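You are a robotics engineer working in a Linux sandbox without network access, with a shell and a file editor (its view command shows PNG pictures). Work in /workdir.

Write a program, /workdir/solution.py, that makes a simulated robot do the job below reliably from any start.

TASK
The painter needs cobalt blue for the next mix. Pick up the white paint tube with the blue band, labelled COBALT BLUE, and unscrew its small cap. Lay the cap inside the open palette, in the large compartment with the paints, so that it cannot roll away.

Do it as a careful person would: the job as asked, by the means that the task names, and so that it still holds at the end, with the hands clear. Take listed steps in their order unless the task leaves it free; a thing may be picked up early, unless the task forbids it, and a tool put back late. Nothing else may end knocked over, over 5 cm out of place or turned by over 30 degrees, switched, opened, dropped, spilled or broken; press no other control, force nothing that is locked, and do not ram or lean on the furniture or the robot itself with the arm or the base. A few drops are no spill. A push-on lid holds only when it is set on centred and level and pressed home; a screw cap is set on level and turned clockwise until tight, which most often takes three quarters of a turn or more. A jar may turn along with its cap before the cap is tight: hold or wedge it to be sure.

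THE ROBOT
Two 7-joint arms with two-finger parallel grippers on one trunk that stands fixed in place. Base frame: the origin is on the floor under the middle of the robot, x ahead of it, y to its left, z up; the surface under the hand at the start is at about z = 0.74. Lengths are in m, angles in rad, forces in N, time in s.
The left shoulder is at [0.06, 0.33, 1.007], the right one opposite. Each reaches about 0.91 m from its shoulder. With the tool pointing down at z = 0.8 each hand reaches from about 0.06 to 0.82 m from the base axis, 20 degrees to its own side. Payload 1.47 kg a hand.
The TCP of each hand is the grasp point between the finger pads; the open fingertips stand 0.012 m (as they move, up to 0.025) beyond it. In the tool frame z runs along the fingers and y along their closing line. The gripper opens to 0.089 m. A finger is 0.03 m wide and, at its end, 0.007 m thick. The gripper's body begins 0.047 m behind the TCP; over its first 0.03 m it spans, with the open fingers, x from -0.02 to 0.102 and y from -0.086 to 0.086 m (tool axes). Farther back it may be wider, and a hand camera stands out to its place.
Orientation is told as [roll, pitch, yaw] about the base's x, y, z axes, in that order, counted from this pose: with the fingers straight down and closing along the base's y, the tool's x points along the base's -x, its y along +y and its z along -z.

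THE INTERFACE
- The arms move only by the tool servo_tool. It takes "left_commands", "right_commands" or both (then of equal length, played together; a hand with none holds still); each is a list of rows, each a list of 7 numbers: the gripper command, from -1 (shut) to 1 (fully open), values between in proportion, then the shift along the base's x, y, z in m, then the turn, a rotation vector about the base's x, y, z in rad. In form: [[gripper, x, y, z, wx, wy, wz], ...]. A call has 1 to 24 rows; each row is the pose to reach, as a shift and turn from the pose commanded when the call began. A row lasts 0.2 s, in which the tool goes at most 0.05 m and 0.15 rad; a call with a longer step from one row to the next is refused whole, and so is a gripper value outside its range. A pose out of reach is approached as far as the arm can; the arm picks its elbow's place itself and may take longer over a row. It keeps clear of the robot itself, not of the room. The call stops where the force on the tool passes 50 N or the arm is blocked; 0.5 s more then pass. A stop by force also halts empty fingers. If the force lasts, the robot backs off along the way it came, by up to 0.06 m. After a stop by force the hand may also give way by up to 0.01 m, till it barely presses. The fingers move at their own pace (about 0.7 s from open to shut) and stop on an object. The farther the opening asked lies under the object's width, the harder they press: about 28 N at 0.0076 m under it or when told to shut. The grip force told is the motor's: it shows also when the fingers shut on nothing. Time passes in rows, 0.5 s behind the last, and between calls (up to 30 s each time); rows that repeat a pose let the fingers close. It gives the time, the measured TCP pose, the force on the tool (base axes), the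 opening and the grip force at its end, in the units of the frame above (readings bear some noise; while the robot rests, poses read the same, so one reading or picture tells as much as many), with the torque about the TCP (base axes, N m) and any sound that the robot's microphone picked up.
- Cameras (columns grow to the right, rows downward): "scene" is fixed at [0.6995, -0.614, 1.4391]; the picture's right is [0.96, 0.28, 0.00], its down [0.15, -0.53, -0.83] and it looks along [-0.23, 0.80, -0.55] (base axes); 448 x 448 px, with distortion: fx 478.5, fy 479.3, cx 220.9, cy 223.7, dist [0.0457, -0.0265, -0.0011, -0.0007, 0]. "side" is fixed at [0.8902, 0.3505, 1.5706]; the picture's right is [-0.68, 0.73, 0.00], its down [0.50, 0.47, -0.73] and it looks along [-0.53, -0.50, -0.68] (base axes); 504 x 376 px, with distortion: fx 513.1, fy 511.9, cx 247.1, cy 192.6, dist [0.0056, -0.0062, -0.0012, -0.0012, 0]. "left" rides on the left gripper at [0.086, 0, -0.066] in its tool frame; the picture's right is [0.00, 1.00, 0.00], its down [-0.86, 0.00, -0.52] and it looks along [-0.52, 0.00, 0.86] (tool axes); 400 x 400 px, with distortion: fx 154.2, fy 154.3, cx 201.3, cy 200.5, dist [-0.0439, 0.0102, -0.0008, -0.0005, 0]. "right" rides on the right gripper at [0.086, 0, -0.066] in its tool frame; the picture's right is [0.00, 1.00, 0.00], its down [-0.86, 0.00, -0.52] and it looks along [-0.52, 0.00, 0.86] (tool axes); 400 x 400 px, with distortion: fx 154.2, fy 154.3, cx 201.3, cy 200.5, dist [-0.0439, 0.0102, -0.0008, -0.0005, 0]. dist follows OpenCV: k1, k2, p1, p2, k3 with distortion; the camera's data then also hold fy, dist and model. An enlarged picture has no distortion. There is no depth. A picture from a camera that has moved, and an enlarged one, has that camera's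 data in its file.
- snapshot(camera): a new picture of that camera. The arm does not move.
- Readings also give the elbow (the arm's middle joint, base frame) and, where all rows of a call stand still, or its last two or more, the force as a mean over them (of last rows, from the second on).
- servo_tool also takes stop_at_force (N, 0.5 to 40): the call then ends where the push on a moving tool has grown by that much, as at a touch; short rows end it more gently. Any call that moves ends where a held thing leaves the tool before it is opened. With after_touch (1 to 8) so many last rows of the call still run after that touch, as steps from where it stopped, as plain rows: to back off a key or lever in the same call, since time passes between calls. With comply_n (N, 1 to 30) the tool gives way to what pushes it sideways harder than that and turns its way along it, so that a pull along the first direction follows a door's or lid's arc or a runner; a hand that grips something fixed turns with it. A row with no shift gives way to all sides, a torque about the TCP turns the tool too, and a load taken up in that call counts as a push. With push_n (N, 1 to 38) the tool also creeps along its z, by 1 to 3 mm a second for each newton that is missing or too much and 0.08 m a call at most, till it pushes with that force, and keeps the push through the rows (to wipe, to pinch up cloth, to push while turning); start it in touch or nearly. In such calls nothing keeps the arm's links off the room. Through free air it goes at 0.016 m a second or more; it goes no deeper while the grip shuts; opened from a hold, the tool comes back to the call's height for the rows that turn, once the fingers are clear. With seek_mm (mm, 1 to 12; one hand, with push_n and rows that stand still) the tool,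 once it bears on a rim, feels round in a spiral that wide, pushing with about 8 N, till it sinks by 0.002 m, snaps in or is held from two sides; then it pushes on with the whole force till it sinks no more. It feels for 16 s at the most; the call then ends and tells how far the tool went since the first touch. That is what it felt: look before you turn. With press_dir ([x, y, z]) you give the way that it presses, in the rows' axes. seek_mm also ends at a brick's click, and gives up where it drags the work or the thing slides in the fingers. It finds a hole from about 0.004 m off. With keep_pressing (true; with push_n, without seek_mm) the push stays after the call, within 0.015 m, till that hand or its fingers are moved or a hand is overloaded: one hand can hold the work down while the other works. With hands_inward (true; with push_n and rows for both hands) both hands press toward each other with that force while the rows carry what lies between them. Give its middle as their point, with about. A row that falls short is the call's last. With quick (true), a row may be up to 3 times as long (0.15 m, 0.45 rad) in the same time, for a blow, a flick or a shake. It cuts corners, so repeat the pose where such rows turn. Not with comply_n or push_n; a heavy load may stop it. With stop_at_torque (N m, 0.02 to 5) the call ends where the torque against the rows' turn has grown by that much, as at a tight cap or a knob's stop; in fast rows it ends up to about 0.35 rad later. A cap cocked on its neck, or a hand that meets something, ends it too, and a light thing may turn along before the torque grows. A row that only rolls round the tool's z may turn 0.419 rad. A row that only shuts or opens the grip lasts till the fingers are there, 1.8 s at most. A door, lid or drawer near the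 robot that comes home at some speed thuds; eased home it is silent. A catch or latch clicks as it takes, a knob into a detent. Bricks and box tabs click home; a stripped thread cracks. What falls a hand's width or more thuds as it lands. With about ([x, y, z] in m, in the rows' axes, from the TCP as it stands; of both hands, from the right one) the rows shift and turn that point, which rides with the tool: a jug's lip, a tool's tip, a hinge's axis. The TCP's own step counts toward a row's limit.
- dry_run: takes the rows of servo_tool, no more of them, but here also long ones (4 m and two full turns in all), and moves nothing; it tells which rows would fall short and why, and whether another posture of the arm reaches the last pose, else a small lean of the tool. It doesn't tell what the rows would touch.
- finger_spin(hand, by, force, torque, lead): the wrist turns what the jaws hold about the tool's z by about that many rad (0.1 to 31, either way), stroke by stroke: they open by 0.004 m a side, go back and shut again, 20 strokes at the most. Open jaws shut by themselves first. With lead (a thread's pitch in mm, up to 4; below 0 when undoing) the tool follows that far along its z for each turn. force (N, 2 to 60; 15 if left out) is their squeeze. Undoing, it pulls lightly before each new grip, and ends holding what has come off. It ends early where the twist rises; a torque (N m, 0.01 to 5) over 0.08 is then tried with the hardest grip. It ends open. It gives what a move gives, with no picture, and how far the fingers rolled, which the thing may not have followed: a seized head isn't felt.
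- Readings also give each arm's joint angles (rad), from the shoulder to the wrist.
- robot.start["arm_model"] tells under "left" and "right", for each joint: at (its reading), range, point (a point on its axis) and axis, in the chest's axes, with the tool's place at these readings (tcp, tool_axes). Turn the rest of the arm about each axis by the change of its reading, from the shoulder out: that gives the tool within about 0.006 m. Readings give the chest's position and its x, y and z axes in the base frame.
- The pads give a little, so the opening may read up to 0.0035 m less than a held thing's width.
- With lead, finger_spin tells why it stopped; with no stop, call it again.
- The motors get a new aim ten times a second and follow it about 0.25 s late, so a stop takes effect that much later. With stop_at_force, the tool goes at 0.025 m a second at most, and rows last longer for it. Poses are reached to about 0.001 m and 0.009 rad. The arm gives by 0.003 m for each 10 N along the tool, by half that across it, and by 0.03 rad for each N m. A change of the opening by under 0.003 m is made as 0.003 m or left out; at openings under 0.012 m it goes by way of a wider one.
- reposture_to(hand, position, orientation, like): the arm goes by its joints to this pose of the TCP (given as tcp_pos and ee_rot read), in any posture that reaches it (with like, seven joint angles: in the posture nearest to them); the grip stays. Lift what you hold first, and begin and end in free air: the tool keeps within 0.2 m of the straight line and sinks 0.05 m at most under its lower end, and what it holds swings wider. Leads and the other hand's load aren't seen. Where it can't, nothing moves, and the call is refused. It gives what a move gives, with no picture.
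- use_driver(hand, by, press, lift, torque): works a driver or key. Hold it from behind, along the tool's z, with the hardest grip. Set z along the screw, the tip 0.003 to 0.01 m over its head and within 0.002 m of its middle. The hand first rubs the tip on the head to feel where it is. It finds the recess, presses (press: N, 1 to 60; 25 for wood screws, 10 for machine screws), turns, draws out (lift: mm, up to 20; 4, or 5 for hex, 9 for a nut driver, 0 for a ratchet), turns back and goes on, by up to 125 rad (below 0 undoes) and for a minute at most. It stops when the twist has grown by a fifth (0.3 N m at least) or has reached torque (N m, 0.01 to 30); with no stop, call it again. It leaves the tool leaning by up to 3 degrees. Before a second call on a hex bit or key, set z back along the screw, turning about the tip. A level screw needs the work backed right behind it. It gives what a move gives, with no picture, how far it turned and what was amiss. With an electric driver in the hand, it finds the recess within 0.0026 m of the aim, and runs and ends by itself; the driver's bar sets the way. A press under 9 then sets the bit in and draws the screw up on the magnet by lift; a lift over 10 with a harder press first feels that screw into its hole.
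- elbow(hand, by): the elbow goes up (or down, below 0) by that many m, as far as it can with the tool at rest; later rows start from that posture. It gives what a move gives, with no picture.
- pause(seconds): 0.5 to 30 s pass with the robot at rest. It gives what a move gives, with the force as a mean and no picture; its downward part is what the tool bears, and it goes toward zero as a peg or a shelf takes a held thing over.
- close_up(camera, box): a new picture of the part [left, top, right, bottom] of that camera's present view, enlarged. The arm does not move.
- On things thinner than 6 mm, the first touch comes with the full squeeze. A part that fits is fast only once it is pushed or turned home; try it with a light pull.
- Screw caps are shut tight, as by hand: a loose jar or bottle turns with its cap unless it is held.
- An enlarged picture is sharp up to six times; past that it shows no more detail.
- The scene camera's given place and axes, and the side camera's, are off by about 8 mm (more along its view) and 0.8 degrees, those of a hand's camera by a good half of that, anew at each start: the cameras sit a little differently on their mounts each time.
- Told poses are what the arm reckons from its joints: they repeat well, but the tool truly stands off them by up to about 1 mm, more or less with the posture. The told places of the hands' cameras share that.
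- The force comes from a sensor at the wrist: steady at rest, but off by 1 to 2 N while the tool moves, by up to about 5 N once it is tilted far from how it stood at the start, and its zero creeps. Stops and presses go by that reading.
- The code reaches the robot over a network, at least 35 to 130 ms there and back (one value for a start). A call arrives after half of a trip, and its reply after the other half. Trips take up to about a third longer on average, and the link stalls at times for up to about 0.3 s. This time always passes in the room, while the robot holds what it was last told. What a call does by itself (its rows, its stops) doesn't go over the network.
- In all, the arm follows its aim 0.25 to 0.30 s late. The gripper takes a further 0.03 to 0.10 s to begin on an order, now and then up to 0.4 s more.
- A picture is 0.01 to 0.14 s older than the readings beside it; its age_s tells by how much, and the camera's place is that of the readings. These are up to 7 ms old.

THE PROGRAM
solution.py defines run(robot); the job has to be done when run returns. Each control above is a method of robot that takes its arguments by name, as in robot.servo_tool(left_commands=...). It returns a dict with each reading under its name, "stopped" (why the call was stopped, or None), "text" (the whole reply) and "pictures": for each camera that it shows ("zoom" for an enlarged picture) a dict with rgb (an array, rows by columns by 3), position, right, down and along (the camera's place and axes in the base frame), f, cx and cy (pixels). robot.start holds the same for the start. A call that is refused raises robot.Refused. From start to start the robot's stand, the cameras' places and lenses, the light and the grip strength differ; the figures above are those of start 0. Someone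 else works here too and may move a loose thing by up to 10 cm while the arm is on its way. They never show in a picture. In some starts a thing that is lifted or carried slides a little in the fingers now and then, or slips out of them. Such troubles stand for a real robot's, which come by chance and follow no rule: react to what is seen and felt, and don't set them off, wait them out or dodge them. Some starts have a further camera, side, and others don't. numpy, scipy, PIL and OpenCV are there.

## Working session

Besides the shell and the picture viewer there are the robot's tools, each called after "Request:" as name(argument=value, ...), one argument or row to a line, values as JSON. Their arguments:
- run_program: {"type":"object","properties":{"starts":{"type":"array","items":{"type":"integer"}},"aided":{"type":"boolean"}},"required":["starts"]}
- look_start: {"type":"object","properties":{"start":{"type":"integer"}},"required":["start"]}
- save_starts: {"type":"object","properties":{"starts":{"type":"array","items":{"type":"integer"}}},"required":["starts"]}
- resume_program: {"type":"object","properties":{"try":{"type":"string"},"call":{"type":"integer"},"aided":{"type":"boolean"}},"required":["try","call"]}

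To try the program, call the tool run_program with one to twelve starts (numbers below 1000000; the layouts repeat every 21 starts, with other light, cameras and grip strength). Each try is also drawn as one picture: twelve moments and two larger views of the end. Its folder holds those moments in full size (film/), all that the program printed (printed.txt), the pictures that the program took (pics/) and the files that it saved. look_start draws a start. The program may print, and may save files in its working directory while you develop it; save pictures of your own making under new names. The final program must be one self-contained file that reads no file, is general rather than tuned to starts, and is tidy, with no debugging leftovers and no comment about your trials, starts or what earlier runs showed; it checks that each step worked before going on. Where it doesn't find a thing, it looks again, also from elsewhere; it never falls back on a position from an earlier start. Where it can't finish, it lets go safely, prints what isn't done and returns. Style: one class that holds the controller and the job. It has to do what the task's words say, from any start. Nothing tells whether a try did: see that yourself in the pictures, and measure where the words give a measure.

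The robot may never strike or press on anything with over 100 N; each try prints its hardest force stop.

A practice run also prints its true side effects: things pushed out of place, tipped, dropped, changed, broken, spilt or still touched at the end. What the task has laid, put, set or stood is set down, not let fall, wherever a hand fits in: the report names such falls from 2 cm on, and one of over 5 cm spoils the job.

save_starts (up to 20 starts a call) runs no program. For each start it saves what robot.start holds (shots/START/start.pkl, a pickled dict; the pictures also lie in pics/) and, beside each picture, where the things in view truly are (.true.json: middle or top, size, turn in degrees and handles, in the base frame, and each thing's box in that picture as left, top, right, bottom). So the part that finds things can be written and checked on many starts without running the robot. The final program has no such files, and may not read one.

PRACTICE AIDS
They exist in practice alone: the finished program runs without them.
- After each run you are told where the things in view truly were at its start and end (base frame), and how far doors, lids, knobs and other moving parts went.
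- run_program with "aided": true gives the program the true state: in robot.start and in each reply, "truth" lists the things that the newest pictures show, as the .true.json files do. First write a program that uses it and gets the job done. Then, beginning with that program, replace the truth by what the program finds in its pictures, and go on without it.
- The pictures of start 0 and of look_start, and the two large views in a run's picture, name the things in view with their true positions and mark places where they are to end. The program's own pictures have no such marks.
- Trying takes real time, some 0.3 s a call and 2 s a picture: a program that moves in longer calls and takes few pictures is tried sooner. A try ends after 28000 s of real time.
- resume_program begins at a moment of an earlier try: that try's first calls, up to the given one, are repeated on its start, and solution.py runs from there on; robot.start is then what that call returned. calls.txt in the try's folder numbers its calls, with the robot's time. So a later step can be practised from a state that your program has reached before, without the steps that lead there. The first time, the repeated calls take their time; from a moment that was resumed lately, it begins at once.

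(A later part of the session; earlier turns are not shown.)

```bash
cd /workdir; wc -l main.py; cat main.py
```

```text
771 main.py
"""Unscrew the cap of the cobalt blue tube and lay it in the palette's large compartment.

The right hand holds the tube by its blue band while the left hand unscrews the cap.
Things are found by fitting their outlines to the pictures. Units are m, rad and N.
"""
import cv2
import numpy as np
from scipy import ndimage
from scipy.spatial.transform import Rotation

TABLE_Z = 0.74
UP = np.array([0.0, 0.0, 1.0])

# The robot
FINGERS_DOWN = np.diag([-1.0, 1.0, -1.0])
FULL_OPENING = 0.089
PINCH_HEIGHT = 0.027        # of the TCP, when the fingertips just clear the surface
SHOULDER = {"left": (0.06, 0.33), "right": (0.06, -0.33)}
PARK = {"left": (0.38, 0.36, 1.08), "right": (0.36, -0.32, 1.05)}
FINGERTIP_ROW = 235        # in a hand camera's picture
NEAR_BOX = [105, 95, 295, 285]
WIDE_BOX = [70, 30, 330, 290]

# The tube and its cap
TUBE_SLOPE = {"flat": 0.137, "on edge": -0.066}
BAND_HEIGHT = {"flat": 0.0117, "on edge": 0.0143}
BAND_WIDTH = 0.0295
BAND_TO_CAP_TOP = 0.035
CAP_RADIUS = 0.0088
TUBE_WIDTHS = (0.02, 0.033)
CAP_WIDTHS = (0.008, 0.0225)
FIRM_OPENING = 0.014
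GENTLE_FORCE = 11.0         # holds the open tube without pressing paint out

# The palette
PALETTE_HALF = np.array([0.107, 0.156])
PALETTE_DEPTH = 0.028
RIM_WIDTH = 0.006
BRUSH_SLOT = 0.044


class CapJob:
    """Controller and job."""

    def __init__(self, robot):
        self.robot = robot
        self.state = robot.start
        self.opening = {hand: FULL_OPENING for hand in PARK}
        self.mount = {hand: np.zeros(3) for hand in PARK}
        self.mount_score = {hand: 0.5 for hand in PARK}
        self.palette = None
        self.tube_rest = None
        self.tube_seen = None
        self.no_cap_at = []
        self.cap_turned = False
        self.cap_off = False
        self.cap_hand = "left"

    # ---------------------------------------------------------------- geometry

    @staticmethod
    def turn(axes, angles):
        return Rotation.from_euler(axes, angles).as_matrix()

    def pointing_down(self, yaw, pitch=0.0):
        return self.turn("yz", [pitch, yaw]) @ FINGERS_DOWN

    def reaching_out(self, hand, point, lean):
        """Fingers leaning away from the shoulder, the camera above them looking down."""
        dx, dy = np.subtract(point[:2], SHOULDER[hand])
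        return self.pointing_down(np.arctan2(dy, dx) + np.pi, lean)

    def posed(self, curves, axis="z"):
        """A function that sets the curves at poses given as x, y, z and angle about the axis."""
        def at(poses):
            turns = self.turn(axis, poses[:, 3:]).transpose(0, 2, 1)
            return curves @ turns[:, None] + poses[:, None, None, :3]
        return at

    @staticmethod
    def finger_outline(width):
        inner, outer = width / 2, width / 2 + 0.007
        tip = np.sqrt(0.055 ** 2 - (inner - 0.009) ** 2) - 0.030
        edges = (((0.015, outer, tip - 0.008), (0.015, outer, tip - 0.002)),
                 ((0.0143, outer - 0.001, tip - 0.0007), (0.0143, inner + 0.002, tip - 0.0007)),
                 ((0.012, inner, tip), (-0.012, inner, tip)),
                 ((-0.015, inner, tip - 0.003), (-0.015, inner, tip - 0.025)))
        return np.array([(np.linspace(a, b, 7) * [1, side, 1])[::-side]
                         for side in (1, -1) for a, b in edges])

    def tube_surface(self, lie, along, around):
        """Points on the lying tube, counted from the band's middle, its cap toward +x."""
        along, around = np.broadcast_arrays(along, around)
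        radii = 0.0143 - 0.066 * along, 0.0110 + 0.120 * along
        wide, high = radii if lie == "flat" else radii[::-1]
        points = np.stack([along, wide * np.cos(around), high * np.sin(around)], -1)
        return points @ self.turn("y", -TUBE_SLOPE[lie]).T

    def tube_outline(self, lie):
        """Where the tube's white meets its crimp, its band and the background."""
        arc = np.linspace(0.4, np.pi - 0.4, 9)
        edges = [(-0.0762, arc), (-0.012, arc[::-1]), (0.012, arc)]
        for ends in ((-0.072, -0.043), (-0.043, -0.014)):
            stretch = np.linspace(*ends, 9)
            edges += [(stretch[::-1], 0.0), (stretch, np.pi)]
        return np.array([self.tube_surface(lie, *edge) for edge in edges])

    @staticmethod
    def cap_outline(axes):
        """Edge of the cap's top, for a view along the z of these axes."""
        around = np.linspace(2 * np.pi, 0, 33)
        return CAP_RADIUS * np.c_[np.cos(around), np.sin(around)][None] @ axes[:, :2].T

    @staticmethod
    def rim_outline():
        corners = np.array([[1, 1, 0], [-1, 1, 0], [-1, -1, 0], [1, -1, 0], [1, 1, 0]])
        sides = np.linspace(corners[:-1], corners[1:], 11, axis=1)
        return np.concatenate([sides * [*PALETTE_HALF, 0],
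                               sides[:, ::-1] * [*(PALETTE_HALF - RIM_WIDTH), 0]])

    # ---------------------------------------------------------------- pictures

    def look(self, camera, box=None):
        if box is None:
            picture = dict(self.robot.snapshot(camera=camera)["pictures"][camera])
        else:
            picture = dict(self.robot.close_up(camera=camera, box=box)["pictures"]["zoom"])
        if camera in self.mount:
            picture.update(hand=camera, tool_axes=self.pose(camera)[1])
        return picture

    def eye(self, picture):
        """The camera's place, corrected for how it sits on its mount."""
        place = np.array(picture["position"])
        if "hand" in picture:
            return place + picture["tool_axes"] @ self.mount[picture["hand"]]
        return place

    def project(self, picture, points):
        axes = np.array([picture["right"], picture["down"], picture["along"]])
        seen = (points - self.eye(picture)) @ axes.T
        depth = np.maximum(seen[..., 2], 1e-3)
        x, y = np.clip(seen[..., 0] / depth, -3, 3), np.clip(seen[..., 1] / depth, -3, 3)
        k1, k2, p1, p2, k3 = picture.get("dist", np.zeros(5))
        r2 = np.minimum(x * x + y * y, 4)
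        radial = 1 + r2 * (k1 + r2 * (k2 + r2 * k3))
        u = x * radial + 2 * p1 * x * y + p2 * (r2 + 2 * x * x)
        v = y * radial + 2 * p2 * x * y + p1 * (r2 + 2 * y * y)
        return np.stack([picture["cx"] + picture["f"] * u,
                         picture["cy"] + picture.get("fy", picture["f"]) * v], -1)

    def plan_view(self, picture, centre, half, cell):
        """The picture laid on the level square round centre, and each cell's place."""
        steps = np.arange(-half, half, cell)
        places = centre + np.stack(np.meshgrid(steps, steps, [0.0], indexing="ij"), -1)[:, :, 0]
        pixels = self.project(picture, places).astype(np.float32)
        plan = cv2.remap(np.ascontiguousarray(picture["rgb"]), pixels, None, cv2.INTER_LINEAR)
        return plan.astype(np.float32), places

    def contrast(self, picture, curves, blur):
        """For each set of curves, how clearly the picture is whiter to their left (-1 to 1)."""
        distance = np.linalg.norm(curves[:, 0, 0].mean(0) - self.eye(picture))
        sigma = max(1.0, blur * picture["f"] / distance)
        whiteness = np.log(picture["rgb"].min(2).astype(np.float32) + 25)
        slopes = np.gradient(cv2.GaussianBlur(whiteness, (0, 0), sigma) * sigma * 5)
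        pixels = self.project(picture, curves)
        steps = np.diff(pixels, axis=-2)
        middles = np.moveaxis(pixels[..., :-1, :] + steps / 2, -1, 0)[::-1]
        steps /= np.linalg.norm(steps, axis=-1, keepdims=True) + 1e-9
        down, right = (ndimage.map_coordinates(slope, middles, order=1) for slope in slopes)
        return np.tanh(right * steps[..., 1] - down * steps[..., 0]).mean((1, 2))

    def fit(self, pictures, outline, guess, span, lever=0.05, steps=(0.0015, 0.0005, 0.00015)):
        """Search, coarse to fine, for the x, y, z (and angle) at which an outline fits best."""
        best, span = np.array(guess, float), np.array(span, float)
        for step in steps:
            strides = step * np.array([1, 1, 1, 1 / lever])[:len(best)]
            ranges = [np.arange(-n, n + 1) for n in np.ceil(span / strides)]
            grid = best + strides * np.stack(np.meshgrid(*ranges), -1).reshape(-1, len(best))
            scores = np.concatenate([
                np.mean([self.contrast(p, outline(part), 0.7 * step) for p in pictures], 0)
                for part in np.array_split(grid, len(grid) // 15000 + 1)])
            best, span = grid[scores.argmax()], np.minimum(span, 1.3 * strides)
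        return scores.max(), best

    def calibrate(self, hand):
        """Learn how a hand's camera sits from where it sees its own empty fingers."""
        place, axes = self.pose(hand)
        fingers = self.finger_outline(self.state[hand + "_gripper_width"])
        score, shift = self.fit([self.look(hand, [120, 150, 280, 310])],
                                lambda g: place + (fingers - g[:, None, None]) @ axes.T,
                                -self.mount[hand], [0.015] * 3)
        if score > self.mount_score[hand]:
            self.mount_score[hand], self.mount[hand] = score, self.mount[hand] + shift

    # ---------------------------------------------------------------- seeing the palette

    def paints_in(self, picture, height):
        """Where red, yellow, green and blue paint lie together, taken to be at this height."""
        cell = 0.004
        plan, places = self.plan_view(picture, [0.7, 0.0, height], 0.7, cell)
        hue, saturation, value = cv2.split(cv2.cvtColor(plan / 255, cv2.COLOR_RGB2HSV))
        vivid = (saturation > 0.4) & (value > 0.4)
        together = np.ones(hue.shape)
        for colour in (355, 40, 85, 230):
            paint = vivid & (abs((hue - colour + 180) % 360 - 180) < 20)
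            together *= ndimage.gaussian_filter(paint.astype(float), 0.07 / cell) ** 0.25
        return places.reshape(-1, 3)[together.argmax()] if together.max() > 0.004 else None

    def agreement(self, pictures, centre):
        """Correlation of two pictures' colours on the level square round centre."""
        tints = []
        for picture in pictures:
            plan = self.plan_view(picture, centre, 0.08, 0.002)[0]
            tint = (plan - plan.mean(2, keepdims=True)) / (plan.mean(2, keepdims=True) + 60)
            tints.append((tint - tint.mean((0, 1))).ravel())
        return tints[0] @ tints[1] / (np.prod(np.linalg.norm(tints, axis=1)) + 1e-9)

    def palette_in(self, pictures):
        """The palette as two pictures of its paints show it, or None."""
        eye = self.eye(pictures[-1])
        ray = self.paints_in(pictures[-1], TABLE_Z + 0.1) - eye
        heights = TABLE_Z + np.arange(0, 0.26, 0.003)
        paints = max((eye + ray * (z - eye[2]) / ray[2] for z in heights),
                     key=lambda point: self.agreement(pictures, point))
        rim = self.posed(self.rim_outline())
        _, rough = self.fit(pictures, rim, [*(paints + PALETTE_DEPTH * UP), 0],
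                            [0.045, 0.045, 0, np.pi / 2], 0.15, [0.005])
        score, pose = self.fit(pictures, rim, rough,
                               [0.014, 0.014, 0.012, 0.04], 0.15, [0.002, 0.0007])
        if score < 0.2 or self.agreement(pictures, paints) < 0.6:
            return None
        floor, axes = pose[:3] - PALETTE_DEPTH * UP, self.turn("z", pose[3])
        toward_paints = axes[:, 1] * np.sign((paints - floor) @ axes[:, 1])
        return {"middle": floor + toward_paints * BRUSH_SLOT / 2, "axes": axes,
                "half": PALETTE_HALF - [0, BRUSH_SLOT / 2], "pictures": pictures}

    def outside_compartment(self, points):
        """Level distance beyond the large compartment's walls; negative inside them."""
        local = (points - self.palette["middle"]) @ self.palette["axes"]
        return (abs(local[..., :2]) - self.palette["half"]).max(-1)

    def free_spot(self, hand):
        """A place in reach, well inside the large compartment, away from the heaps of paint."""
        cell, middle = 0.002, self.palette["middle"]
        plan, places = self.plan_view(self.palette["pictures"][-1], middle, 0.1, cell)
        shade = np.log(plan + 25)
        unusual = ((shade - np.median(shade, (0, 1))) ** 2).sum(2)
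        reach = np.linalg.norm(places[..., :2] - SHOULDER[hand], axis=2)
        cost = (ndimage.gaussian_filter(unusual, 0.014 / cell)
                + 100 * np.maximum(reach - 0.858, 0)
                + 150 * np.maximum(self.outside_compartment(places) + 0.078, 0))
        return places.reshape(-1, 3)[cost.argmin()]

    def behind_palette(self, picture, points):
        """Whether the palette or what it stands on is in the line of sight to the points."""
        eye, middle = self.eye(picture), self.palette["middle"]
        hidden = False
        for height in np.linspace(TABLE_Z, middle[2] + PALETTE_DEPTH, 4):
            passing = eye + (points - eye) * (height - eye[2]) / (points[..., 2:] - eye[2])
            local = (passing - middle) @ self.palette["axes"][:, :2]
            hidden |= (abs(local) < self.palette["half"] + [0.005, 0.08]).all(-1)
        return hidden

    # ---------------------------------------------------------------- seeing tube and cap

    def tube_in(self, picture, around, half):
        """The band's middle with the tube's heading (x, y, z, yaw), and how the tube lies."""
        best_score, best = 0.35, (None, None)
        plan, places = self.plan_view(picture, [*around[:2], TABLE_Z + 0.02], half, 0.001)
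        if not plan.any():
            return best
        plan /= np.median(plan[plan.any(2)], 0) + 1
        blue = (plan[..., 2] > 1.3 * plan[..., :2].max(2)) & (plan[..., 2] > 0.7)
        labels, _ = ndimage.label(ndimage.binary_closing(blue, iterations=3))
        areas = np.bincount(labels.ravel())
        for label in np.flatnonzero((areas > 200) & (areas < 1600)):
            hull = cv2.moments(cv2.convexHull(np.argwhere(labels == label).astype(np.int32)))
            band = (round(hull["m10"] / hull["m00"]), round(hull["m01"] / hull["m00"]))
            if self.behind_palette(picture, places[band]):
                continue
            heading = self.heading_from(plan.min(2), band)
            for lie, height in BAND_HEIGHT.items():
                score, pose = self.fit([picture], self.posed(self.tube_outline(lie)),
                                       [*places[band][:2], TABLE_Z + height, heading],
                                       [0.01, 0.01, 0, 0.36])
                if score > best_score:
                    best_score, best = score, (pose, lie)
        return best

    @staticmethod
    def heading_from(whiteness, band):
        """The heading that has the tube's white body behind the band, in a plan of 1 mm cells."""
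        headings = np.radians(np.arange(360.0))[:, None, None]
        cos, sin = np.cos(headings), np.sin(headings)
        behind = np.arange(18.0, 64.0, 2)[:, None]
        half_width = 13.6 + 0.08 * behind

        def mean(aside):
            cells = [band[0] - behind * cos - aside * sin, band[1] - behind * sin + aside * cos]
< truncated lines 303-453 >
...f the job

    def find_palette(self, hand):
        """Survey the table from above until two views agree on the palette."""
        pictures = []
        for place in ((0.62, 0.12, 1.15), (0.63, -0.08, 1.13), (0.55, -0.18, 1.15),
                      (0.52, 0.0, 1.2), (0.58, 0.26, 1.2), (0.58, 0.4, 1.2)):
            self.move(hand, place, self.reaching_out(hand, place, 0.7))
            if not self.holds_cap():
                self.calibrate(hand)
            picture = self.look(hand)
            if self.paints_in(picture, TABLE_Z + 0.1) is None:
                continue
            pictures.append(picture)
            self.palette = self.palette_in(pictures[-2:]) if len(pictures) > 1 else None
            if self.palette is not None:
                return
        raise RuntimeError("the palette was not found")

    def table_views(self):
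        """Pictures of the table from one place after another."""
        for hand, y in (("right", 0.06), ("left", -0.03), ("right", -0.15), ("left", 0.2)):
            self.make_room_for(hand)
            self.rise(hand, TABLE_Z + 0.13)
            yaw = np.pi / 2 if hand == "right" else -2.3
            self.move(hand, (0.42, y, TABLE_Z + 0.24), self.pointing_down(yaw, 0.25))
            yield self.look(hand)
        for hand in PARK:
            self.park(hand)
        yield self.look("scene")

    def find_tube(self):
        for picture in self.table_views():
            tube, _ = self.tube_in(picture, (0.5, 0.0), 0.4)
            if tube is not None:
                return tube
        raise RuntimeError("the cobalt blue tube was not found")

    def find_loose_cap(self):
        """The place on the table where two views both show a white dot."""
        earlier = 0
        for picture in self.table_views():
            if "hand" in picture:
                picture["rgb"] = picture["rgb"][:FINGERTIP_ROW]
            dots, places = self.dots_on_table(picture, (0.6, 0.0), 0.42)
            for place in self.no_cap_at:
                dots[np.linalg.norm(places - place, axis=2) < 0.02] *= 0.5
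            agreed = (dots + earlier) * (np.minimum(dots, earlier) > 0.08)
            if agreed.max() > 0.28:
                return places.reshape(-1, 3)[agreed.argmax()]
            earlier = np.maximum(earlier, ndimage.maximum_filter(dots, 15))
        raise RuntimeError("the cap is seen neither in the palette nor on the table")

    def straddle_tube(self, tube):
        """Bring the open right fingers round the band, looking at every stage; tell how it lies."""
        stages = ((0.13, 0.015), (0.07, 0.004), (PINCH_HEIGHT, 0.004))
        stage = 0
        for _ in range(10):
            height, tolerance = stages[stage]
            axes = self.pointing_down(tube[3])
            place = np.array([*tube[:2], TABLE_Z + height]) - 0.001 * axes[:, 0]
            careful = stage > 0 or self.outside_compartment(place) < 0.17
            arrived = self.move("right", place, axes, touch=5 if careful else None)
            if stage == 0:
                self.calibrate("right")
            picture = self.look("right", NEAR_BOX)
            before, (tube, lie) = tube, self.tube_in(picture, tube, 0.15)
            if tube is None:
                return None
            still = (np.linalg.norm(tube[:2] - before[:2]) < tolerance
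                     and np.cos(tube[3] - before[3]) > np.cos(20 * tolerance))
            stage = stage + 1 if arrived and still else 0
            if stage == 0:
                self.rise("right", TABLE_Z + stages[0][0])
            elif stage == 3:
                return lie
            elif stage == 2 and self.cap_turned and lie == "flat":
                self.cap_off = not self.wears_cap(picture, tube)
                if self.cap_off:
                    return None
        return None

    def tip_tube_flat(self):
        """Lean the tube, which stands on its edge between the fingers, so that it lies down."""
        place, axes = self.pose("right")
        self.grip("right", 0.034, 0.022)
        lean = self.turn("x", np.copysign(0.35, axes[0, 1]) * -1)
        self.move("right", place + 0.007 * UP, axes @ lean, swing=0.05, touch=5)
        self.grip("right", 0.036)

    def pick_tube(self):
        """Lift the tube by its band and raise its cap toward the left hand."""
        self.rise("right", TABLE_Z + 0.05)
        self.grip("right", 0.058)
        lie = self.straddle_tube(self.find_tube())
        if lie == "on edge":
            self.tip_tube_flat()
        if lie != "flat":
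            return False
        self.tube_rest = self.tube_rest or self.pose("right")
        self.grip("right", 0.034, FIRM_OPENING)
        if not (self.holds_tube() and self.rise("right", TABLE_Z + 0.05)):
            return False
        x = min(0.44, self.palette["middle"][0] - 0.32)
        for height, pitch in ((0.05, 0.0), (0.097, -0.73)):
            axes = self.pointing_down(np.pi / 2, pitch)
            if not (self.holds_tube()
                    and self.move("right", (x, 0.01, TABLE_Z + height), axes, 0.02, 0.1)):
                return False
        return self.holds_tube()

    def put_tube_back(self):
        place, axes = self.tube_rest
        self.move("right", place + 0.025 * UP, self.pointing_down(np.pi / 2), 0.02, 0.1)
        self.set_down("right", place, axes, 0.058)

    def straddle_cap(self):
        """Bring the open left fingers round the cap, their roll axis on the tube's axis."""
        held = self.held_tube()
        if held is None:
            return False
        top, direction = held
        across = self.pose("right")[1][:, 1] * -1
        axes = np.c_[across, np.cross(across, direction), -direction]
        if not self.move("left", top + 0.06 * direction, axes):
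            return False
        top = self.cap_top_in([self.look("left", NEAR_BOX)], top, axes, [0, 0.012, 0.012])
        if top is None:
            return False
        pictures = []
        for roll in (np.pi, 0):     # the camera's errors cancel between opposite views
            if not self.move("left", top + 0.034 * direction, axes @ self.turn("z", roll)):
                return False
            pictures.append(self.look("left", NEAR_BOX))
        top = self.cap_top_in(pictures, top, axes, [0.004, 0.004, 0.005])
        if top is None:
            return False
        tops = [self.cap_top_in([picture], top, axes, [0.002, 0.002, 0]) for picture in pictures]
        if any(top is None for top in tops) or not self.holds_tube():
            return False
        top = np.mean(tops, 0)
        if not self.move("left", top + 0.013 * direction, touch=4):
            return False
        now = self.cap_top_in([self.look("left", NEAR_BOX)], top, axes, [0, 0.006, 0.006])
        return now is not None and np.linalg.norm(now - top) < 0.0025 and self.holds_tube()

    def loosen_cap(self):
        """Turn the cap against the firm grip on the tube until it no longer resists."""
        self.cap_turned = True
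        for angle in (1.0, 0.6, 0.6):
            axis = self.pose("left")[1][:, 2]
            self.servo("left", [[0, 0, 0, *(-part * axis)] for part in np.linspace(0, angle, 13)])
            if abs(axis @ self.state["left_ft_torque"]) < 0.08:
                break
        return self.holds_cap() and self.holds_tube()

    def ease_tube_grip(self):
        """Find a grip that keeps the tube from turning but presses no paint out."""
        opening = self.state["right_gripper_width"] - 0.0028
        for tolerance in (1.3, 1.5, 2.0, 2.5, 3.0):
            self.grip("right", opening)
            excess = self.state["right_finger_force"] - GENTLE_FORCE
            if abs(excess) < tolerance:
                return self.holds_tube()
            opening += excess / 2800
            self.grip("right", FIRM_OPENING)    # the jaws make no small changes directly
        return False

    def twist_cap_off(self):
        self.grip("left", 0.022, 0.0)
        if not (self.holds_cap() and self.loosen_cap() and self.ease_tube_grip()):
            return False
        for _ in range(3):
            self.state = self.robot.finger_spin(hand="left", by=-18.0, force=15,
                                                torque=0.6, lead=-2.0)
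            if self.state["stopped"] or not self.holds_tube():
                break
        if not (self.holds_cap() and self.holds_tube()):
            return False
        away = -0.03 * self.pose("left")[1][:, 2]
        return self.shift("left", away, stride=0.005, touch=4) and self.holds_tube()

    def open_tube(self):
        """One attempt at taking the cap off; it ends with the tube on the table."""
        if self.pick_tube():
            self.cap_off = self.straddle_cap() and self.twist_cap_off()
            if not self.cap_off:
                self.grip("left", 0.04)
            place, axes = self.pose("left")
            if place[1] < 0.15:
                self.shift("left", -0.03 * axes[:, 2], stride=0.01)
                self.shift("left", [0, 0.15, 0])
            if not self.holds_cap() or self.tube_rest[0][1] > 0.1:
                self.park("left")
        if self.holds_tube():
            self.put_tube_back()

    def approach_to_cap(self, cap):
        """The tool's axes and an offset that keep the fingers off what lies beside the cap."""
        toward = self.palette["axes"][:, 0] * np.sign(self.palette["axes"][0, 0])
        gap = self.outside_compartment(cap) - 0.02
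        lean = 0.38 if gap < 0.09 else 0.0
        if self.tube_seen is not None and not lean:
            along = self.turn("z", self.tube_seen[3])[:, 0]
            to_band = (self.tube_seen[:3] - cap) * [1, 1, 0]
            to_tube = to_band + along * np.clip(-to_band @ along, -0.068, 0.014)
            if np.linalg.norm(to_tube) < 0.055:
                toward, gap = to_tube, np.linalg.norm(to_tube) - 0.018
        yaw = np.arctan2(toward[1], toward[0])
        offset = -self.turn("z", yaw)[:, 0] * np.clip(0.019 - gap, 0, 0.008)
        return self.pointing_down(yaw, -lean), offset

    def pick_cap(self, cap):
        """One attempt at taking the loose cap up from the table."""
        hand = self.cap_hand = "left" if cap[1] > 0 else "right"
        self.make_room_for(hand)
        self.grip(hand, 0.04)
        axes, offset = self.approach_to_cap(cap)
        self.move(hand, cap - 0.24 * axes[:, 2], axes)
        for _ in range(4):
            self.move(hand, cap + offset - 0.06 * axes[:, 2], axes, touch=4)
            dots, places = self.dots_on_table(self.look(hand, WIDE_BOX), cap, 0.07)
            if dots.max() < 0.12:
                self.no_cap_at.append(cap)
                break
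            before, cap = cap, places.reshape(-1, 3)[dots.argmax()]
            if np.linalg.norm(cap - before) < 0.004:
                self.move(hand, cap + offset - 0.012 * axes[:, 2], axes, stride=0.003, touch=3)
                if self.pose(hand)[0][2] < TABLE_Z + PINCH_HEIGHT + 0.007:
                    self.shift(hand, 0.002 * UP)
                    self.grip(hand, 0.024, 0.0)
                break
        self.shift(hand, -0.05 * axes[:, 2], stride=0.02)
        self.shift(hand, [-0.05 if axes[2, 2] > -0.99 else 0.0, 0.0, 0.03], stride=0.02)

    def lay_cap(self):
        """Carry the cap low over the rim, lower it until it touches, and let go."""
        hand = self.cap_hand
        self.make_room_for(hand)
        spot = self.free_spot(hand)
        lean = np.interp(np.linalg.norm(spot[:2] - SHOULDER[hand]), (0.83, 0.89), (0.61, 0.9))
        axes = self.reaching_out(hand, spot, lean)
        over = spot - 0.03 * axes[:, 2] * [1, 1, 0] + (PALETTE_DEPTH + 0.04) * UP
        for back, stride in ((0.29, 0.03), (0.1, 0.02)):
            if not (self.move(hand, over - [back, 0, 0], axes, stride) and self.holds_cap()):
                return
        views = [self.palette["pictures"][-1], self.look(hand)]
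        if self.agreement(views, self.palette["middle"]) < 0.45:
            self.rise(hand, over[2] + 0.1)
            self.find_palette(hand)
            return
        self.move(hand, over, axes, 0.02)
        if not self.holds_cap() or self.outside_compartment(self.pose(hand)[0]) > -0.04:
            return
        low = self.pose(hand)[0] - 0.055 * UP
        for touch, height in ((3, 0.037), (5, 0.05)):
            self.move(hand, low, stride=0.004, touch=touch)
            if self.pose(hand)[0][2] < spot[2] + height or not self.holds_cap():
                self.grip(hand, 0.032)
                break
        self.rise(hand, over[2] + 0.015)

    def cap_in_palette(self):
        """Whether a white cap, that was not there before, lies in the large compartment."""
        hand, middle = self.cap_hand, self.palette["middle"]
        self.make_room_for(hand)
        self.rise(hand, middle[2] + 0.08)
        self.grip(hand, 0.04)
        before = np.maximum(*(self.white_dots(picture, middle, 0.17)[0]
                              for picture in self.palette["pictures"]))
        before = np.maximum(ndimage.maximum_filter(before, 9), 0)
        for offset in ((-0.09, 0.03, 0.15), (-0.13, -0.04, 0.18)):
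            self.move(hand, middle + offset, self.reaching_out(hand, middle, 0.7))
            dots, places = self.white_dots(self.look(hand, WIDE_BOX), middle, 0.17)
            if (dots - before)[self.outside_compartment(places) < -0.01].max() > 0.2:
                return True
        return False

    def work(self):
        self.grip("left", 0.04)
        self.park("right")
        self.find_palette("left")
        for _ in range(12):
            if not self.cap_off:
                self.open_tube()
        if not self.cap_off:
            raise RuntimeError("the cap did not come off")
        for _ in range(7):
            if self.holds_cap():
                self.lay_cap()
            if not self.holds_cap():
                if self.cap_in_palette():
                    return
                self.pick_cap(self.find_loose_cap())
        raise RuntimeError("the cap could not be brought to the palette")

    def clear_hands(self):
        """Put down whatever is still held and withdraw."""
        if self.holds_tube():
            self.put_tube_back()
            self.park("right")
        if self.holds_cap():
            place, axes = self.tube_rest
            beside = place - 0.07 * axes[:, 1] * np.copysign(1, axes[0, 1])
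            self.move(self.cap_hand, beside + 0.2 * UP, axes)
            self.set_down(self.cap_hand, beside, axes, 0.04)
        for hand in PARK:
            self.park(hand)

    def run(self):
        try:
            self.work()
            print("Done: the cap is unscrewed and lies in the palette's large compartment.")
        except (RuntimeError, self.robot.Refused) as trouble:
            left = "laying the cap in the palette"
            print(f"Not done: {left if self.cap_off else 'unscrewing and ' + left} ({trouble}).")
        self.clear_hands()


def run(robot):
    CapJob(robot).run()
```

```bash
cd /workdir; cat dev_tail.py faults.py plan.py; head -c 600 starts.py; echo; cat edit.py brief.sh off.py v.py; ls runs
```

```text
import pickle, sys
np.set_printoptions(suppress=True, linewidth=220, precision=4)
class Dev(CapJob):
    n = 0
    def truth(s, rep):
        return {t['name']: t for t in (rep.get('truth') or []) if not (t['name'] in ('paint tube', 'tube cap') and t['centre'][1] > 0.3 and t['centre'][0] > 0.58)}
    def log(s, *a): print('%.1f' % s.state['t'], *a)
    def rel(s, h):
        q, Q = s.pose(h); o = ''
        for n, t in s.truth(s.state).items():
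            if n in ('paint tube', 'tube cap') and np.linalg.norm(t['centre'] - q) < 0.1:
                o += f" {n[-4:]} {np.round(1000 * Q.T @ (t['centre'] - q), 1)} {t['yaw']} {t['tilt']}"
        return o
    def look(s, camera, box=None):
        r = s.robot.snapshot(camera=camera) if box is None else s.robot.close_up(camera=camera, box=box)
        pic = dict(list(r['pictures'].values())[0]); s.n += 1
        name = '%02d_%s_%s' % (s.n, sys._getframe(1).f_code.co_name, camera)
        pickle.dump(dict(pic=pic, truth=r.get('truth'), mount=s.mount, st={k: v for k, v in s.state.items() if k not in ('pictures', 'truth')}), open(name + '.pkl', 'wb'))
        s.log('LOOK', name, {k: t['centre'] for k, t in s.truth(r).items() if k in ('paint tube', 'tube cap')})
        if camera in s.mount: pic.update(hand=camera, tool_axes=s.pose(camera)[1])
        return pic
    def fit(s, *a, **k):
        r = super().fit(*a, **k); s.log('  fit', sys._getframe(1).f_code.co_name, round(float(r[0]), 2), r[1]); return r
    def show(s, what, h, r=''):
        st = s.state
        s.log(what, h, r, st[h + '_tcp_pos'], 'j7', st[h + '_joint angles'][6], 'F', st[h + '_contact_force'], 'Tz %.2f' % (s.pose(h)[1][:, 2] @ st[h + '_ft_torque']), 'w', st[h + '_gripper_width'], st[h + '_finger_force'], s.rel(h), st['stopped'] or '', st.get('heard') or '')
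    def move(s, h, *a, **k):
        if 'fingers rolled' in s.state: s.show('SPIN %s' % s.state['fingers rolled'], 'left'); s.show('SPIN', 'right')
        r = super().move(h, *a, **k); s.show('move', h, r); return r
    def grip(s, h, *a):
        if 'fingers rolled' in s.state: s.show('SPIN %s' % s.state['fingers rolled'], 'left'); s.show('SPIN', 'right')
        super().grip(h, *a); s.show('grip', h, np.round(a, 4))
    def loosen_cap(s):
        r = super().loosen_cap(); s.show('LOOSEN', 'left', r); return r
def traced(name):
    f = getattr(CapJob, name)
    def g(s, *a, **k):
        r = f(s, *a, **k); s.log('==', name, r); return r
    setattr(Dev, name, g)
for name in 'straddle_tube pick_tube straddle_cap ease_tube_grip twist_cap_off open_tube pick_cap lay_cap cap_in_palette free_spot find_loose_cap tip_tube_flat'.split(): traced(name)
def run(robot):
    Dev(robot).run(); print(' ' * 3000)
class Faulty(Dev):
    def setup(s, tubes, caps): s.tubes = list(tubes); s.caps = list(caps); return s
    def pick_tube(s):
        r = super().pick_tube()
        if r and s.tubes:
            x, y, z, yaw, roll = s.tubes.pop(0); s.log('## FAULT tube', x, y, z, yaw, roll)
            s.move('right', [0.44, 0, 0.85], s.pointing_down(np.pi / 2))
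            s.move('right', [x, y, 0.85], s.pointing_down(np.radians(yaw)))
            s.move('right', [x, y, z], s.pointing_down(np.radians(yaw)) @ s.turn('x', np.radians(roll)), touch=5)
            s.grip('right', 0.058); return False
        return r
    def lay_cap(s):
        if s.caps:
            x, y, z, lean = s.caps.pop(0); h = s.cap_hand; s.log('## FAULT cap', x, y, z, lean); s.make_room_for(h)
            A = s.reaching_out(h, [x, y], np.radians(lean)) if lean > 0 else s.pointing_down(0.087, np.radians(lean))
            s.move(h, [min(x, 0.5), y, max(z, 0.95)], A, 0.03); s.move(h, [x, y, z], A, touch=3)
            s.grip(h, 0.035); s.shift(h, -0.04 * A[:, 2]); return
        return super().lay_cap()
def run(robot):
    k = min(STARTS, key=lambda p: np.linalg.norm(np.subtract(p, robot.start['left_tcp_pos'][:2])))
    Faulty(robot).setup(*PLAN.get(STARTS[k], ([], []))).run(); print(' ' * 3000)
PLAN = {
 9: ([(0.50, 0.08, 0.775, -90, 0)], [(0.52, -0.1, 0.96, 35)]),
 12: ([(0.40, -0.05, 0.775, 52, 0)], [(0.44, 0.2, 0.93, 35), (0.58, -0.06, 0.96, 35)]),
 14: ([(0.53, 0.03, 0.775, 90, 0)], [(0.615, -0.03, 0.77, -22), (0.76, -0.12, 0.965, 35)]),
 15: ([(0.42, 0.0, 0.775, 185, 0), (0.42, 0.0, 0.775, 0, 0)], [(0.40, 0.0, 0.775, 0)]),
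}
STARTS = {(0.3502, 0.1754): 0, (0.3364, 0.2013): 1, (0.3558, 0.1638): 2, (0.3501, 0.1756): 3, (0.3398, 0.1942): 4, (0.4118, 0.2111): 5, (0.3564, 0.1624): 6, (0.3978, 0.2366): 7, (0.3666, 0.138): 8, (0.3678, 0.1344): 9, (0.3443, 0.187): 10, (0.361, 0.1516): 11, (0.3567, 0.1619): 12, (0.3618, 0.1494): 13, (0.3555, 0.1654): 14, (0.4096, 0.2163): 15, (0.374, 0.1142): 16, (0.3717, 0.1231): 17, (0.3705, 0.1266): 18, (0.3738, 0.1176): 19, (0.374, 0.117): 20, (0.3656, 0.1417): 21, (0.3422, 0.19): 22, (0.3642, 0.1431): 23, (0.3548, 0.1653): 24, (0.3287, 0.2127): 25, (0.3748, 0.1163): 26, (0.3721, 0.121
import re
class Ed:
    def __init__(s,f='main.py'): s.f=f; s.s=open(f).read()
    def rep(s,a,b):
        assert s.s.count(a)==1,(s.s.count(a),a)
        s.s=s.s.replace(a,b)
    def method(s,name,new):
        m=re.search(r'(    @staticmethod\n)?    def '+name+r'\(.*?\n(?=\n    (def |@|# ---)|\n\ndef )',s.s,re.S)
        s.s=s.s[:m.start()]+new.lstrip('\n')+s.s[m.end():]
    def save(s): open(s.f,'w').write(s.s)
#!/bin/bash
for d in "$@"; do echo "--- $d"; grep -hE "##|Done|Not done|left the tool|== (straddle|pick_tube|twist|find_loose|cap_in|tip)|Error|Traceback" $d/printed.txt | sed 's/ j7.* w / w /; s/stopped in row.*left the tool.*/LEFT/' | cut -c1-110 | tr '\n' ';' | sed 's/== //g'; echo; done
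import main, time, types, numpy as np
from v import *
np.set_printoptions(suppress=True,linewidth=220,precision=4)
class J(main.CapJob):
    def __init__(s): super().__init__(types.SimpleNamespace(start={})); s.sc=[]
    def load(s,f,h):
        d=L(f); s.state=d['st']; s.pic=dict(d['pic'],hand=h,tool_axes=s.pose(h)[1])
        s.T={t['name']:t for t in (d['truth'] or []) if not (t['name'] in ('paint tube','tube cap') and t['centre'][1]>0.3 and t['centre'][0]>0.58)}
        return s.pic
    def look(s,c,box=None): return s.pic
    def fit(s,*a,**k):
        r=super().fit(*a,**k); s.sc.append(r); return r
    def draw(s,pic,curves,col=(255,0,0),im=None,k=2):
        if im is None: im=cv2.resize(pic['rgb'],None,fx=k,fy=k,interpolation=cv2.INTER_CUBIC)
        for c in curves: cv2.polylines(im,[np.round(((s.project(pic,c)+0.5)*k-0.5)*8).astype(np.int32)],False,col,1,cv2.LINE_AA,3)
        return im
    def load2(s,f):
        h=f[:-4].split('_')[-1]; d=L(f); s.mount=d['mount']
        if h in s.mount: return s.load(f,h)
        s.state=d['st']; s.pic=d['pic']; return s.pic
import glob
def opened(run):
    j=J(); P=[j.load2(f) for f in sorted(glob.glob(run+'/*find_palette*.pkl'))[:2]]; j.palette=j.palette_in(P); return j
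import sys,pickle,numpy as np,cv2
from PIL import Image
def mont(ims,out='pics/m.png',cols=4,s=450,names=None):
    o=[]
    for i,r in enumerate(ims):
        if r.ndim==2: r=np.dstack([r]*3)
        r=np.ascontiguousarray(np.clip(r,0,255).astype(np.uint8))
        k=s/max(r.shape[:2]);r=cv2.resize(r,None,fx=k,fy=k,interpolation=cv2.INTER_CUBIC)
        im=np.zeros((s,s,3),np.uint8);im[:min(s,r.shape[0]),:min(s,r.shape[1])]=r[:s,:s]
        if names: cv2.putText(im,str(names[i])[-40:],(5,16),0,0.5,(255,255,0),1)
        o.append(im)
    while len(o)%cols: o.append(np.zeros((s,s,3),np.uint8))
    Image.fromarray(np.vstack([np.hstack(o[j:j+cols]) for j in range(0,len(o),cols)])).save(out)
def L(f): return pickle.load(open(f,'rb'))
if __name__=='__main__':
    f=sys.argv[3:]; mont([L(x)['pic']['rgb'] for x in f],cols=int(sys.argv[1]),s=int(sys.argv[2]),names=f)
003_start0
004_start0
005_start0
006_start0
007_start0
008_start0
008_start1
008_start2
009_start0
010_start0
011_start1
011_start2
011_start3
011_start4
011_start5
011_start6
011_start7
011_start8
012_start1
012_start3
012_start8
013_start10
013_start11
013_start12
013_start13
013_start14
013_start15
013_start16
013_start9
014_start12
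014_start14
014_start15
014_start9
```

```bash
cd /workdir; sed -n 298,456p main.py
```

```text
        def mean(aside):
            cells = [band[0] - behind * cos - aside * sin, band[1] - behind * sin + aside * cos]
            return ndimage.map_coordinates(whiteness, cells, order=1).mean((1, 2))

        body = mean(half_width * np.linspace(-1, 1, 15))
        beside = np.maximum(*(mean(side * (half_width + np.arange(1, 10))) for side in (1, -1)))
        return headings.ravel()[((body - beside) / (body + beside + 0.1)).argmax()]

    def wears_cap(self, picture, tube):
        """Whether the tube, lying flat, shows both sides of its cap."""
        side = np.linspace([BAND_TO_CAP_TOP - 0.001, CAP_RADIUS, 0],
                           [BAND_TO_CAP_TOP - 0.009, CAP_RADIUS, 0], 7)
        sides = np.array([side, side[::-1] * [1, -1, 1]]) @ self.turn("y", -TUBE_SLOPE["flat"]).T
        return self.fit([picture], self.posed(sides), tube, [0, 0, 0, 0.06])[0] > 0.2

    def held_tube(self):
        """The cap's top and direction, or None if the tube has slid too far in the right hand."""
        place, axes = self.pose("right")
        level = axes @ FINGERS_DOWN
        squeeze = self.state["right_gripper_width"] / BAND_WIDTH
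        tube = self.posed(self.tube_outline("flat") * [1, squeeze, 1], "y")
        score, pose = self.fit([self.look("right", NEAR_BOX)], lambda g: place + tube(g) @ level.T,
                               [0, 0, BAND_HEIGHT["flat"] - PINCH_HEIGHT, 0],
                               [0.012, 0.001, 0.009, 0.3])
        if score < 0.2 or pose[0] < -0.008 or abs(pose[3]) > 0.2:
            return None
        direction = level @ self.turn("y", -TUBE_SLOPE["flat"])[:, 0]
        return place + level @ pose[:3] + BAND_TO_CAP_TOP * direction, direction

    def cap_top_in(self, pictures, guess, axes, span):
        """Middle of the cap's top, searched along these axes round the guess, or None."""
        ring = self.cap_outline(axes)
        score, shift = self.fit(pictures, lambda g: (guess + g @ axes.T)[:, None, None] + ring,
                                np.zeros(3), span)
        return guess + axes @ shift if score > 0.5 else None

    def white_dots(self, picture, centre, half, brightness=np.min):
        """For each place on a surface, by how much a cap-sized white patch outshines all round it.

        With brightness np.max, strong colours beside the patch count against it too.
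        """
        cell = 0.0015
        plan, places = self.plan_view(picture, centre + 0.009 * UP, half, cell)
        radius = np.hypot(*np.mgrid[-14:15, -14:15]) * cell
        disc, ring = radius < CAP_RADIUS, abs(radius - 0.018) < 0.002
        whole = ndimage.minimum_filter(plan.any(2), len(radius), mode="constant")
        grey = np.median(picture["rgb"] / (picture["rgb"].mean(2, keepdims=True) + 1), (0, 1))
        plan /= grey
        patch = cv2.filter2D(plan.min(2), -1, disc / disc.sum())
        beside = cv2.dilate(cv2.GaussianBlur(brightness(plan, 2), (0, 0), 1.3), np.uint8(ring))
        beside = np.maximum(beside, 0.8 * np.median(picture["rgb"][:200]))
        return np.log((patch + 25) / (beside + 25)) * whole, places

    def dots_on_table(self, picture, around, half):
        """The white dots on the open table, with the cobalt tube painted out."""
        tube, lie = self.tube_in(picture, around, half + 0.07)
        if tube is not None:
            self.tube_seen = tube
            body = self.tube_surface(lie, np.array([[-0.084], [0.019]]), np.arange(0, 6.3, 0.3))
            body = np.concatenate([body, body[1:] * [1.6, 0.4, 0.4]])
            corners = self.project(picture, self.posed(body)(tube[None])).reshape(-1, 2)
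            mask = np.zeros(picture["rgb"].shape[:2], np.uint8)
            cv2.fillConvexPoly(mask, cv2.convexHull(np.int32(corners.round())), 1)
            mask = ndimage.binary_dilation(mask, iterations=2)
            picture = dict(picture, rgb=np.where(mask[..., None], np.uint8(40), picture["rgb"]))
        dots, places = self.white_dots(picture, np.array([*around[:2], TABLE_Z]), half, np.max)
        return np.where(self.behind_palette(picture, places), 0, dots), places

    # ---------------------------------------------------------------- moving

    def pose(self, hand):
        return (np.array(self.state[hand + "_tcp_pos"]),
                self.turn("xyz", self.state[hand + "_ee_rot"]) @ FINGERS_DOWN)

    def move(self, hand, place=None, axes=None, stride=0.04, swing=0.13, touch=None):
        """Go straight to a pose, stopping at a push of touch N; tell whether it was reached."""
        start, start_axes = self.pose(hand)
        place = start if place is None else np.array(place, float)
        axes = start_axes if axes is None else axes
        tilt = Rotation.align_vectors([axes[:, 2]], [start_axes[:, 2]])[0]
        roll = Rotation.from_matrix((tilt.as_matrix() @ start_axes).T @ axes).as_rotvec()[2]
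        if abs(roll) > 0.3:     # roll the way that keeps the wrist within its range
            wrist = self.state[hand + "_joint angles"][6] * (1 if hand == "right" else -1)
            roll = (wrist + roll + np.pi) % (2 * np.pi) - np.pi - wrist
        count = 1 + int(max(np.linalg.norm(place - start) / stride,
                            np.hypot(tilt.magnitude(), roll) / swing))
        guard = {} if touch is None else {"stop_at_force": touch}
        for shares in np.array_split(np.arange(1, count + 1) / count, count // 24 + 1):
            here, here_axes = self.pose(hand)
            rows = []
            for share in shares:
                aim = (Rotation.from_rotvec(tilt.as_rotvec() * share).as_matrix()
                       @ start_axes @ self.turn("z", roll * share))
                rows.append([*(start + (place - start) * share - here),
                             *Rotation.from_matrix(aim @ here_axes.T).as_rotvec()])
            if not self.servo(hand, rows, **guard):
                return False
        here, here_axes = self.pose(hand)
        return (np.linalg.norm(here - place) < 0.006
                and Rotation.from_matrix(axes @ here_axes.T).magnitude() < 0.1)

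    def shift(self, hand, by, **options):
        return self.move(hand, self.pose(hand)[0] + by, **options)

    def rise(self, hand, height):
        """Go straight up to at least this height."""
        missing = height - self.pose(hand)[0][2]
        return missing < 0.003 or self.shift(hand, missing * UP, stride=0.02)

    def servo(self, hand, rows, **options):
        grip = 2 * self.opening[hand] / FULL_OPENING - 1
        commands = [[float(value) for value in (grip, *row)] for row in rows]
        self.state = self.robot.servo_tool(**{hand + "_commands": commands}, **options)
        return not self.state["stopped"]

    def grip(self, hand, *openings):
        for opening in openings:
            self.opening[hand] = opening
            self.servo(hand, [np.zeros(6)])

    def holds(self, hand, widths):
        """Whether the fingers press on something this wide; a weak reading is taken again."""
        def filled():
            width = self.state[hand + "_gripper_width"]
            return max(widths[0], self.opening[hand] + 0.001) < width < widths[1]

        if filled() and self.state[hand + "_finger_force"] < 3:
            self.state = self.robot.pause(seconds=0.5)
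        return filled() and self.state[hand + "_finger_force"] > 1.5

    def holds_tube(self):
        return self.cap_hand == "left" and self.holds("right", TUBE_WIDTHS)

    def holds_cap(self):
        return self.holds(self.cap_hand, CAP_WIDTHS)

    def park(self, hand):
        if np.linalg.norm(self.pose(hand)[0] - PARK[hand]) > 0.01:
            self.rise(hand, TABLE_Z + 0.13)
            self.move(hand, PARK[hand])

    def make_room_for(self, hand):
        self.park("right" if hand == "left" else "left")

    def set_down(self, hand, place, axes, opening):
        """Lower what the hand holds until it touches the table, let go and rise."""
        for height, stride in ((0.025, 0.02), (-0.003, 0.003)):
            if self.holds(hand, (CAP_WIDTHS[0], TUBE_WIDTHS[1])):
                self.move(hand, place + height * UP, axes, stride, touch=3)
        self.grip(hand, opening)
        self.rise(hand, TABLE_Z + 0.13)

    # ---------------------------------------------------------------- the steps of the job

    def find_palette(self, hand):
        """Survey the table from above until two views agree on the palette."""
        pictures = []
        for place in ((0.62, 0.12, 1.15), (0.63, -0.08, 1.13), (0.55, -0.18, 1.15),
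```

```bash
cd /workdir; ls runs/014_start9 | head -80; python3 v.py 3 500 runs/014_start9/2[89]_*.pkl runs/014_start9/30_*.pkl
```

```text
01_calibrate_left.pkl
02_find_palette_left.pkl
03_calibrate_left.pkl
04_find_palette_left.pkl
05_table_views_right.pkl
06_calibrate_right.pkl
07_straddle_tube_right.pkl
08_straddle_tube_right.pkl
09_straddle_tube_right.pkl
10_table_views_right.pkl
11_calibrate_right.pkl
12_straddle_tube_right.pkl
13_straddle_tube_right.pkl
14_straddle_tube_right.pkl
15_table_views_right.pkl
16_calibrate_right.pkl
17_straddle_tube_right.pkl
18_straddle_tube_right.pkl
19_straddle_tube_right.pkl
20_held_tube_right.pkl
21_straddle_cap_left.pkl
22_straddle_cap_left.pkl
23_straddle_cap_left.pkl
24_straddle_cap_left.pkl
25_cap_in_palette_left.pkl
26_cap_in_palette_left.pkl
27_table_views_right.pkl
28_table_views_left.pkl
29_table_views_right.pkl
30_pick_cap_right.pkl
31_cap_in_palette_right.pkl
32_cap_in_palette_right.pkl
33_table_views_right.pkl
34_table_views_left.pkl
35_table_views_right.pkl
36_pick_cap_right.pkl
37_cap_in_palette_right.pkl
38_cap_in_palette_right.pkl
39_table_views_right.pkl
40_table_views_left.pkl
41_table_views_right.pkl
42_pick_cap_right.pkl
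43_cap_in_palette_right.pkl
44_cap_in_palette_right.pkl
45_table_views_right.pkl
46_table_views_left.pkl
47_table_views_right.pkl
48_table_views_left.pkl
49_table_views_scene.pkl
calls.txt
film
film.png
pics
printed.txt
solution.py
```

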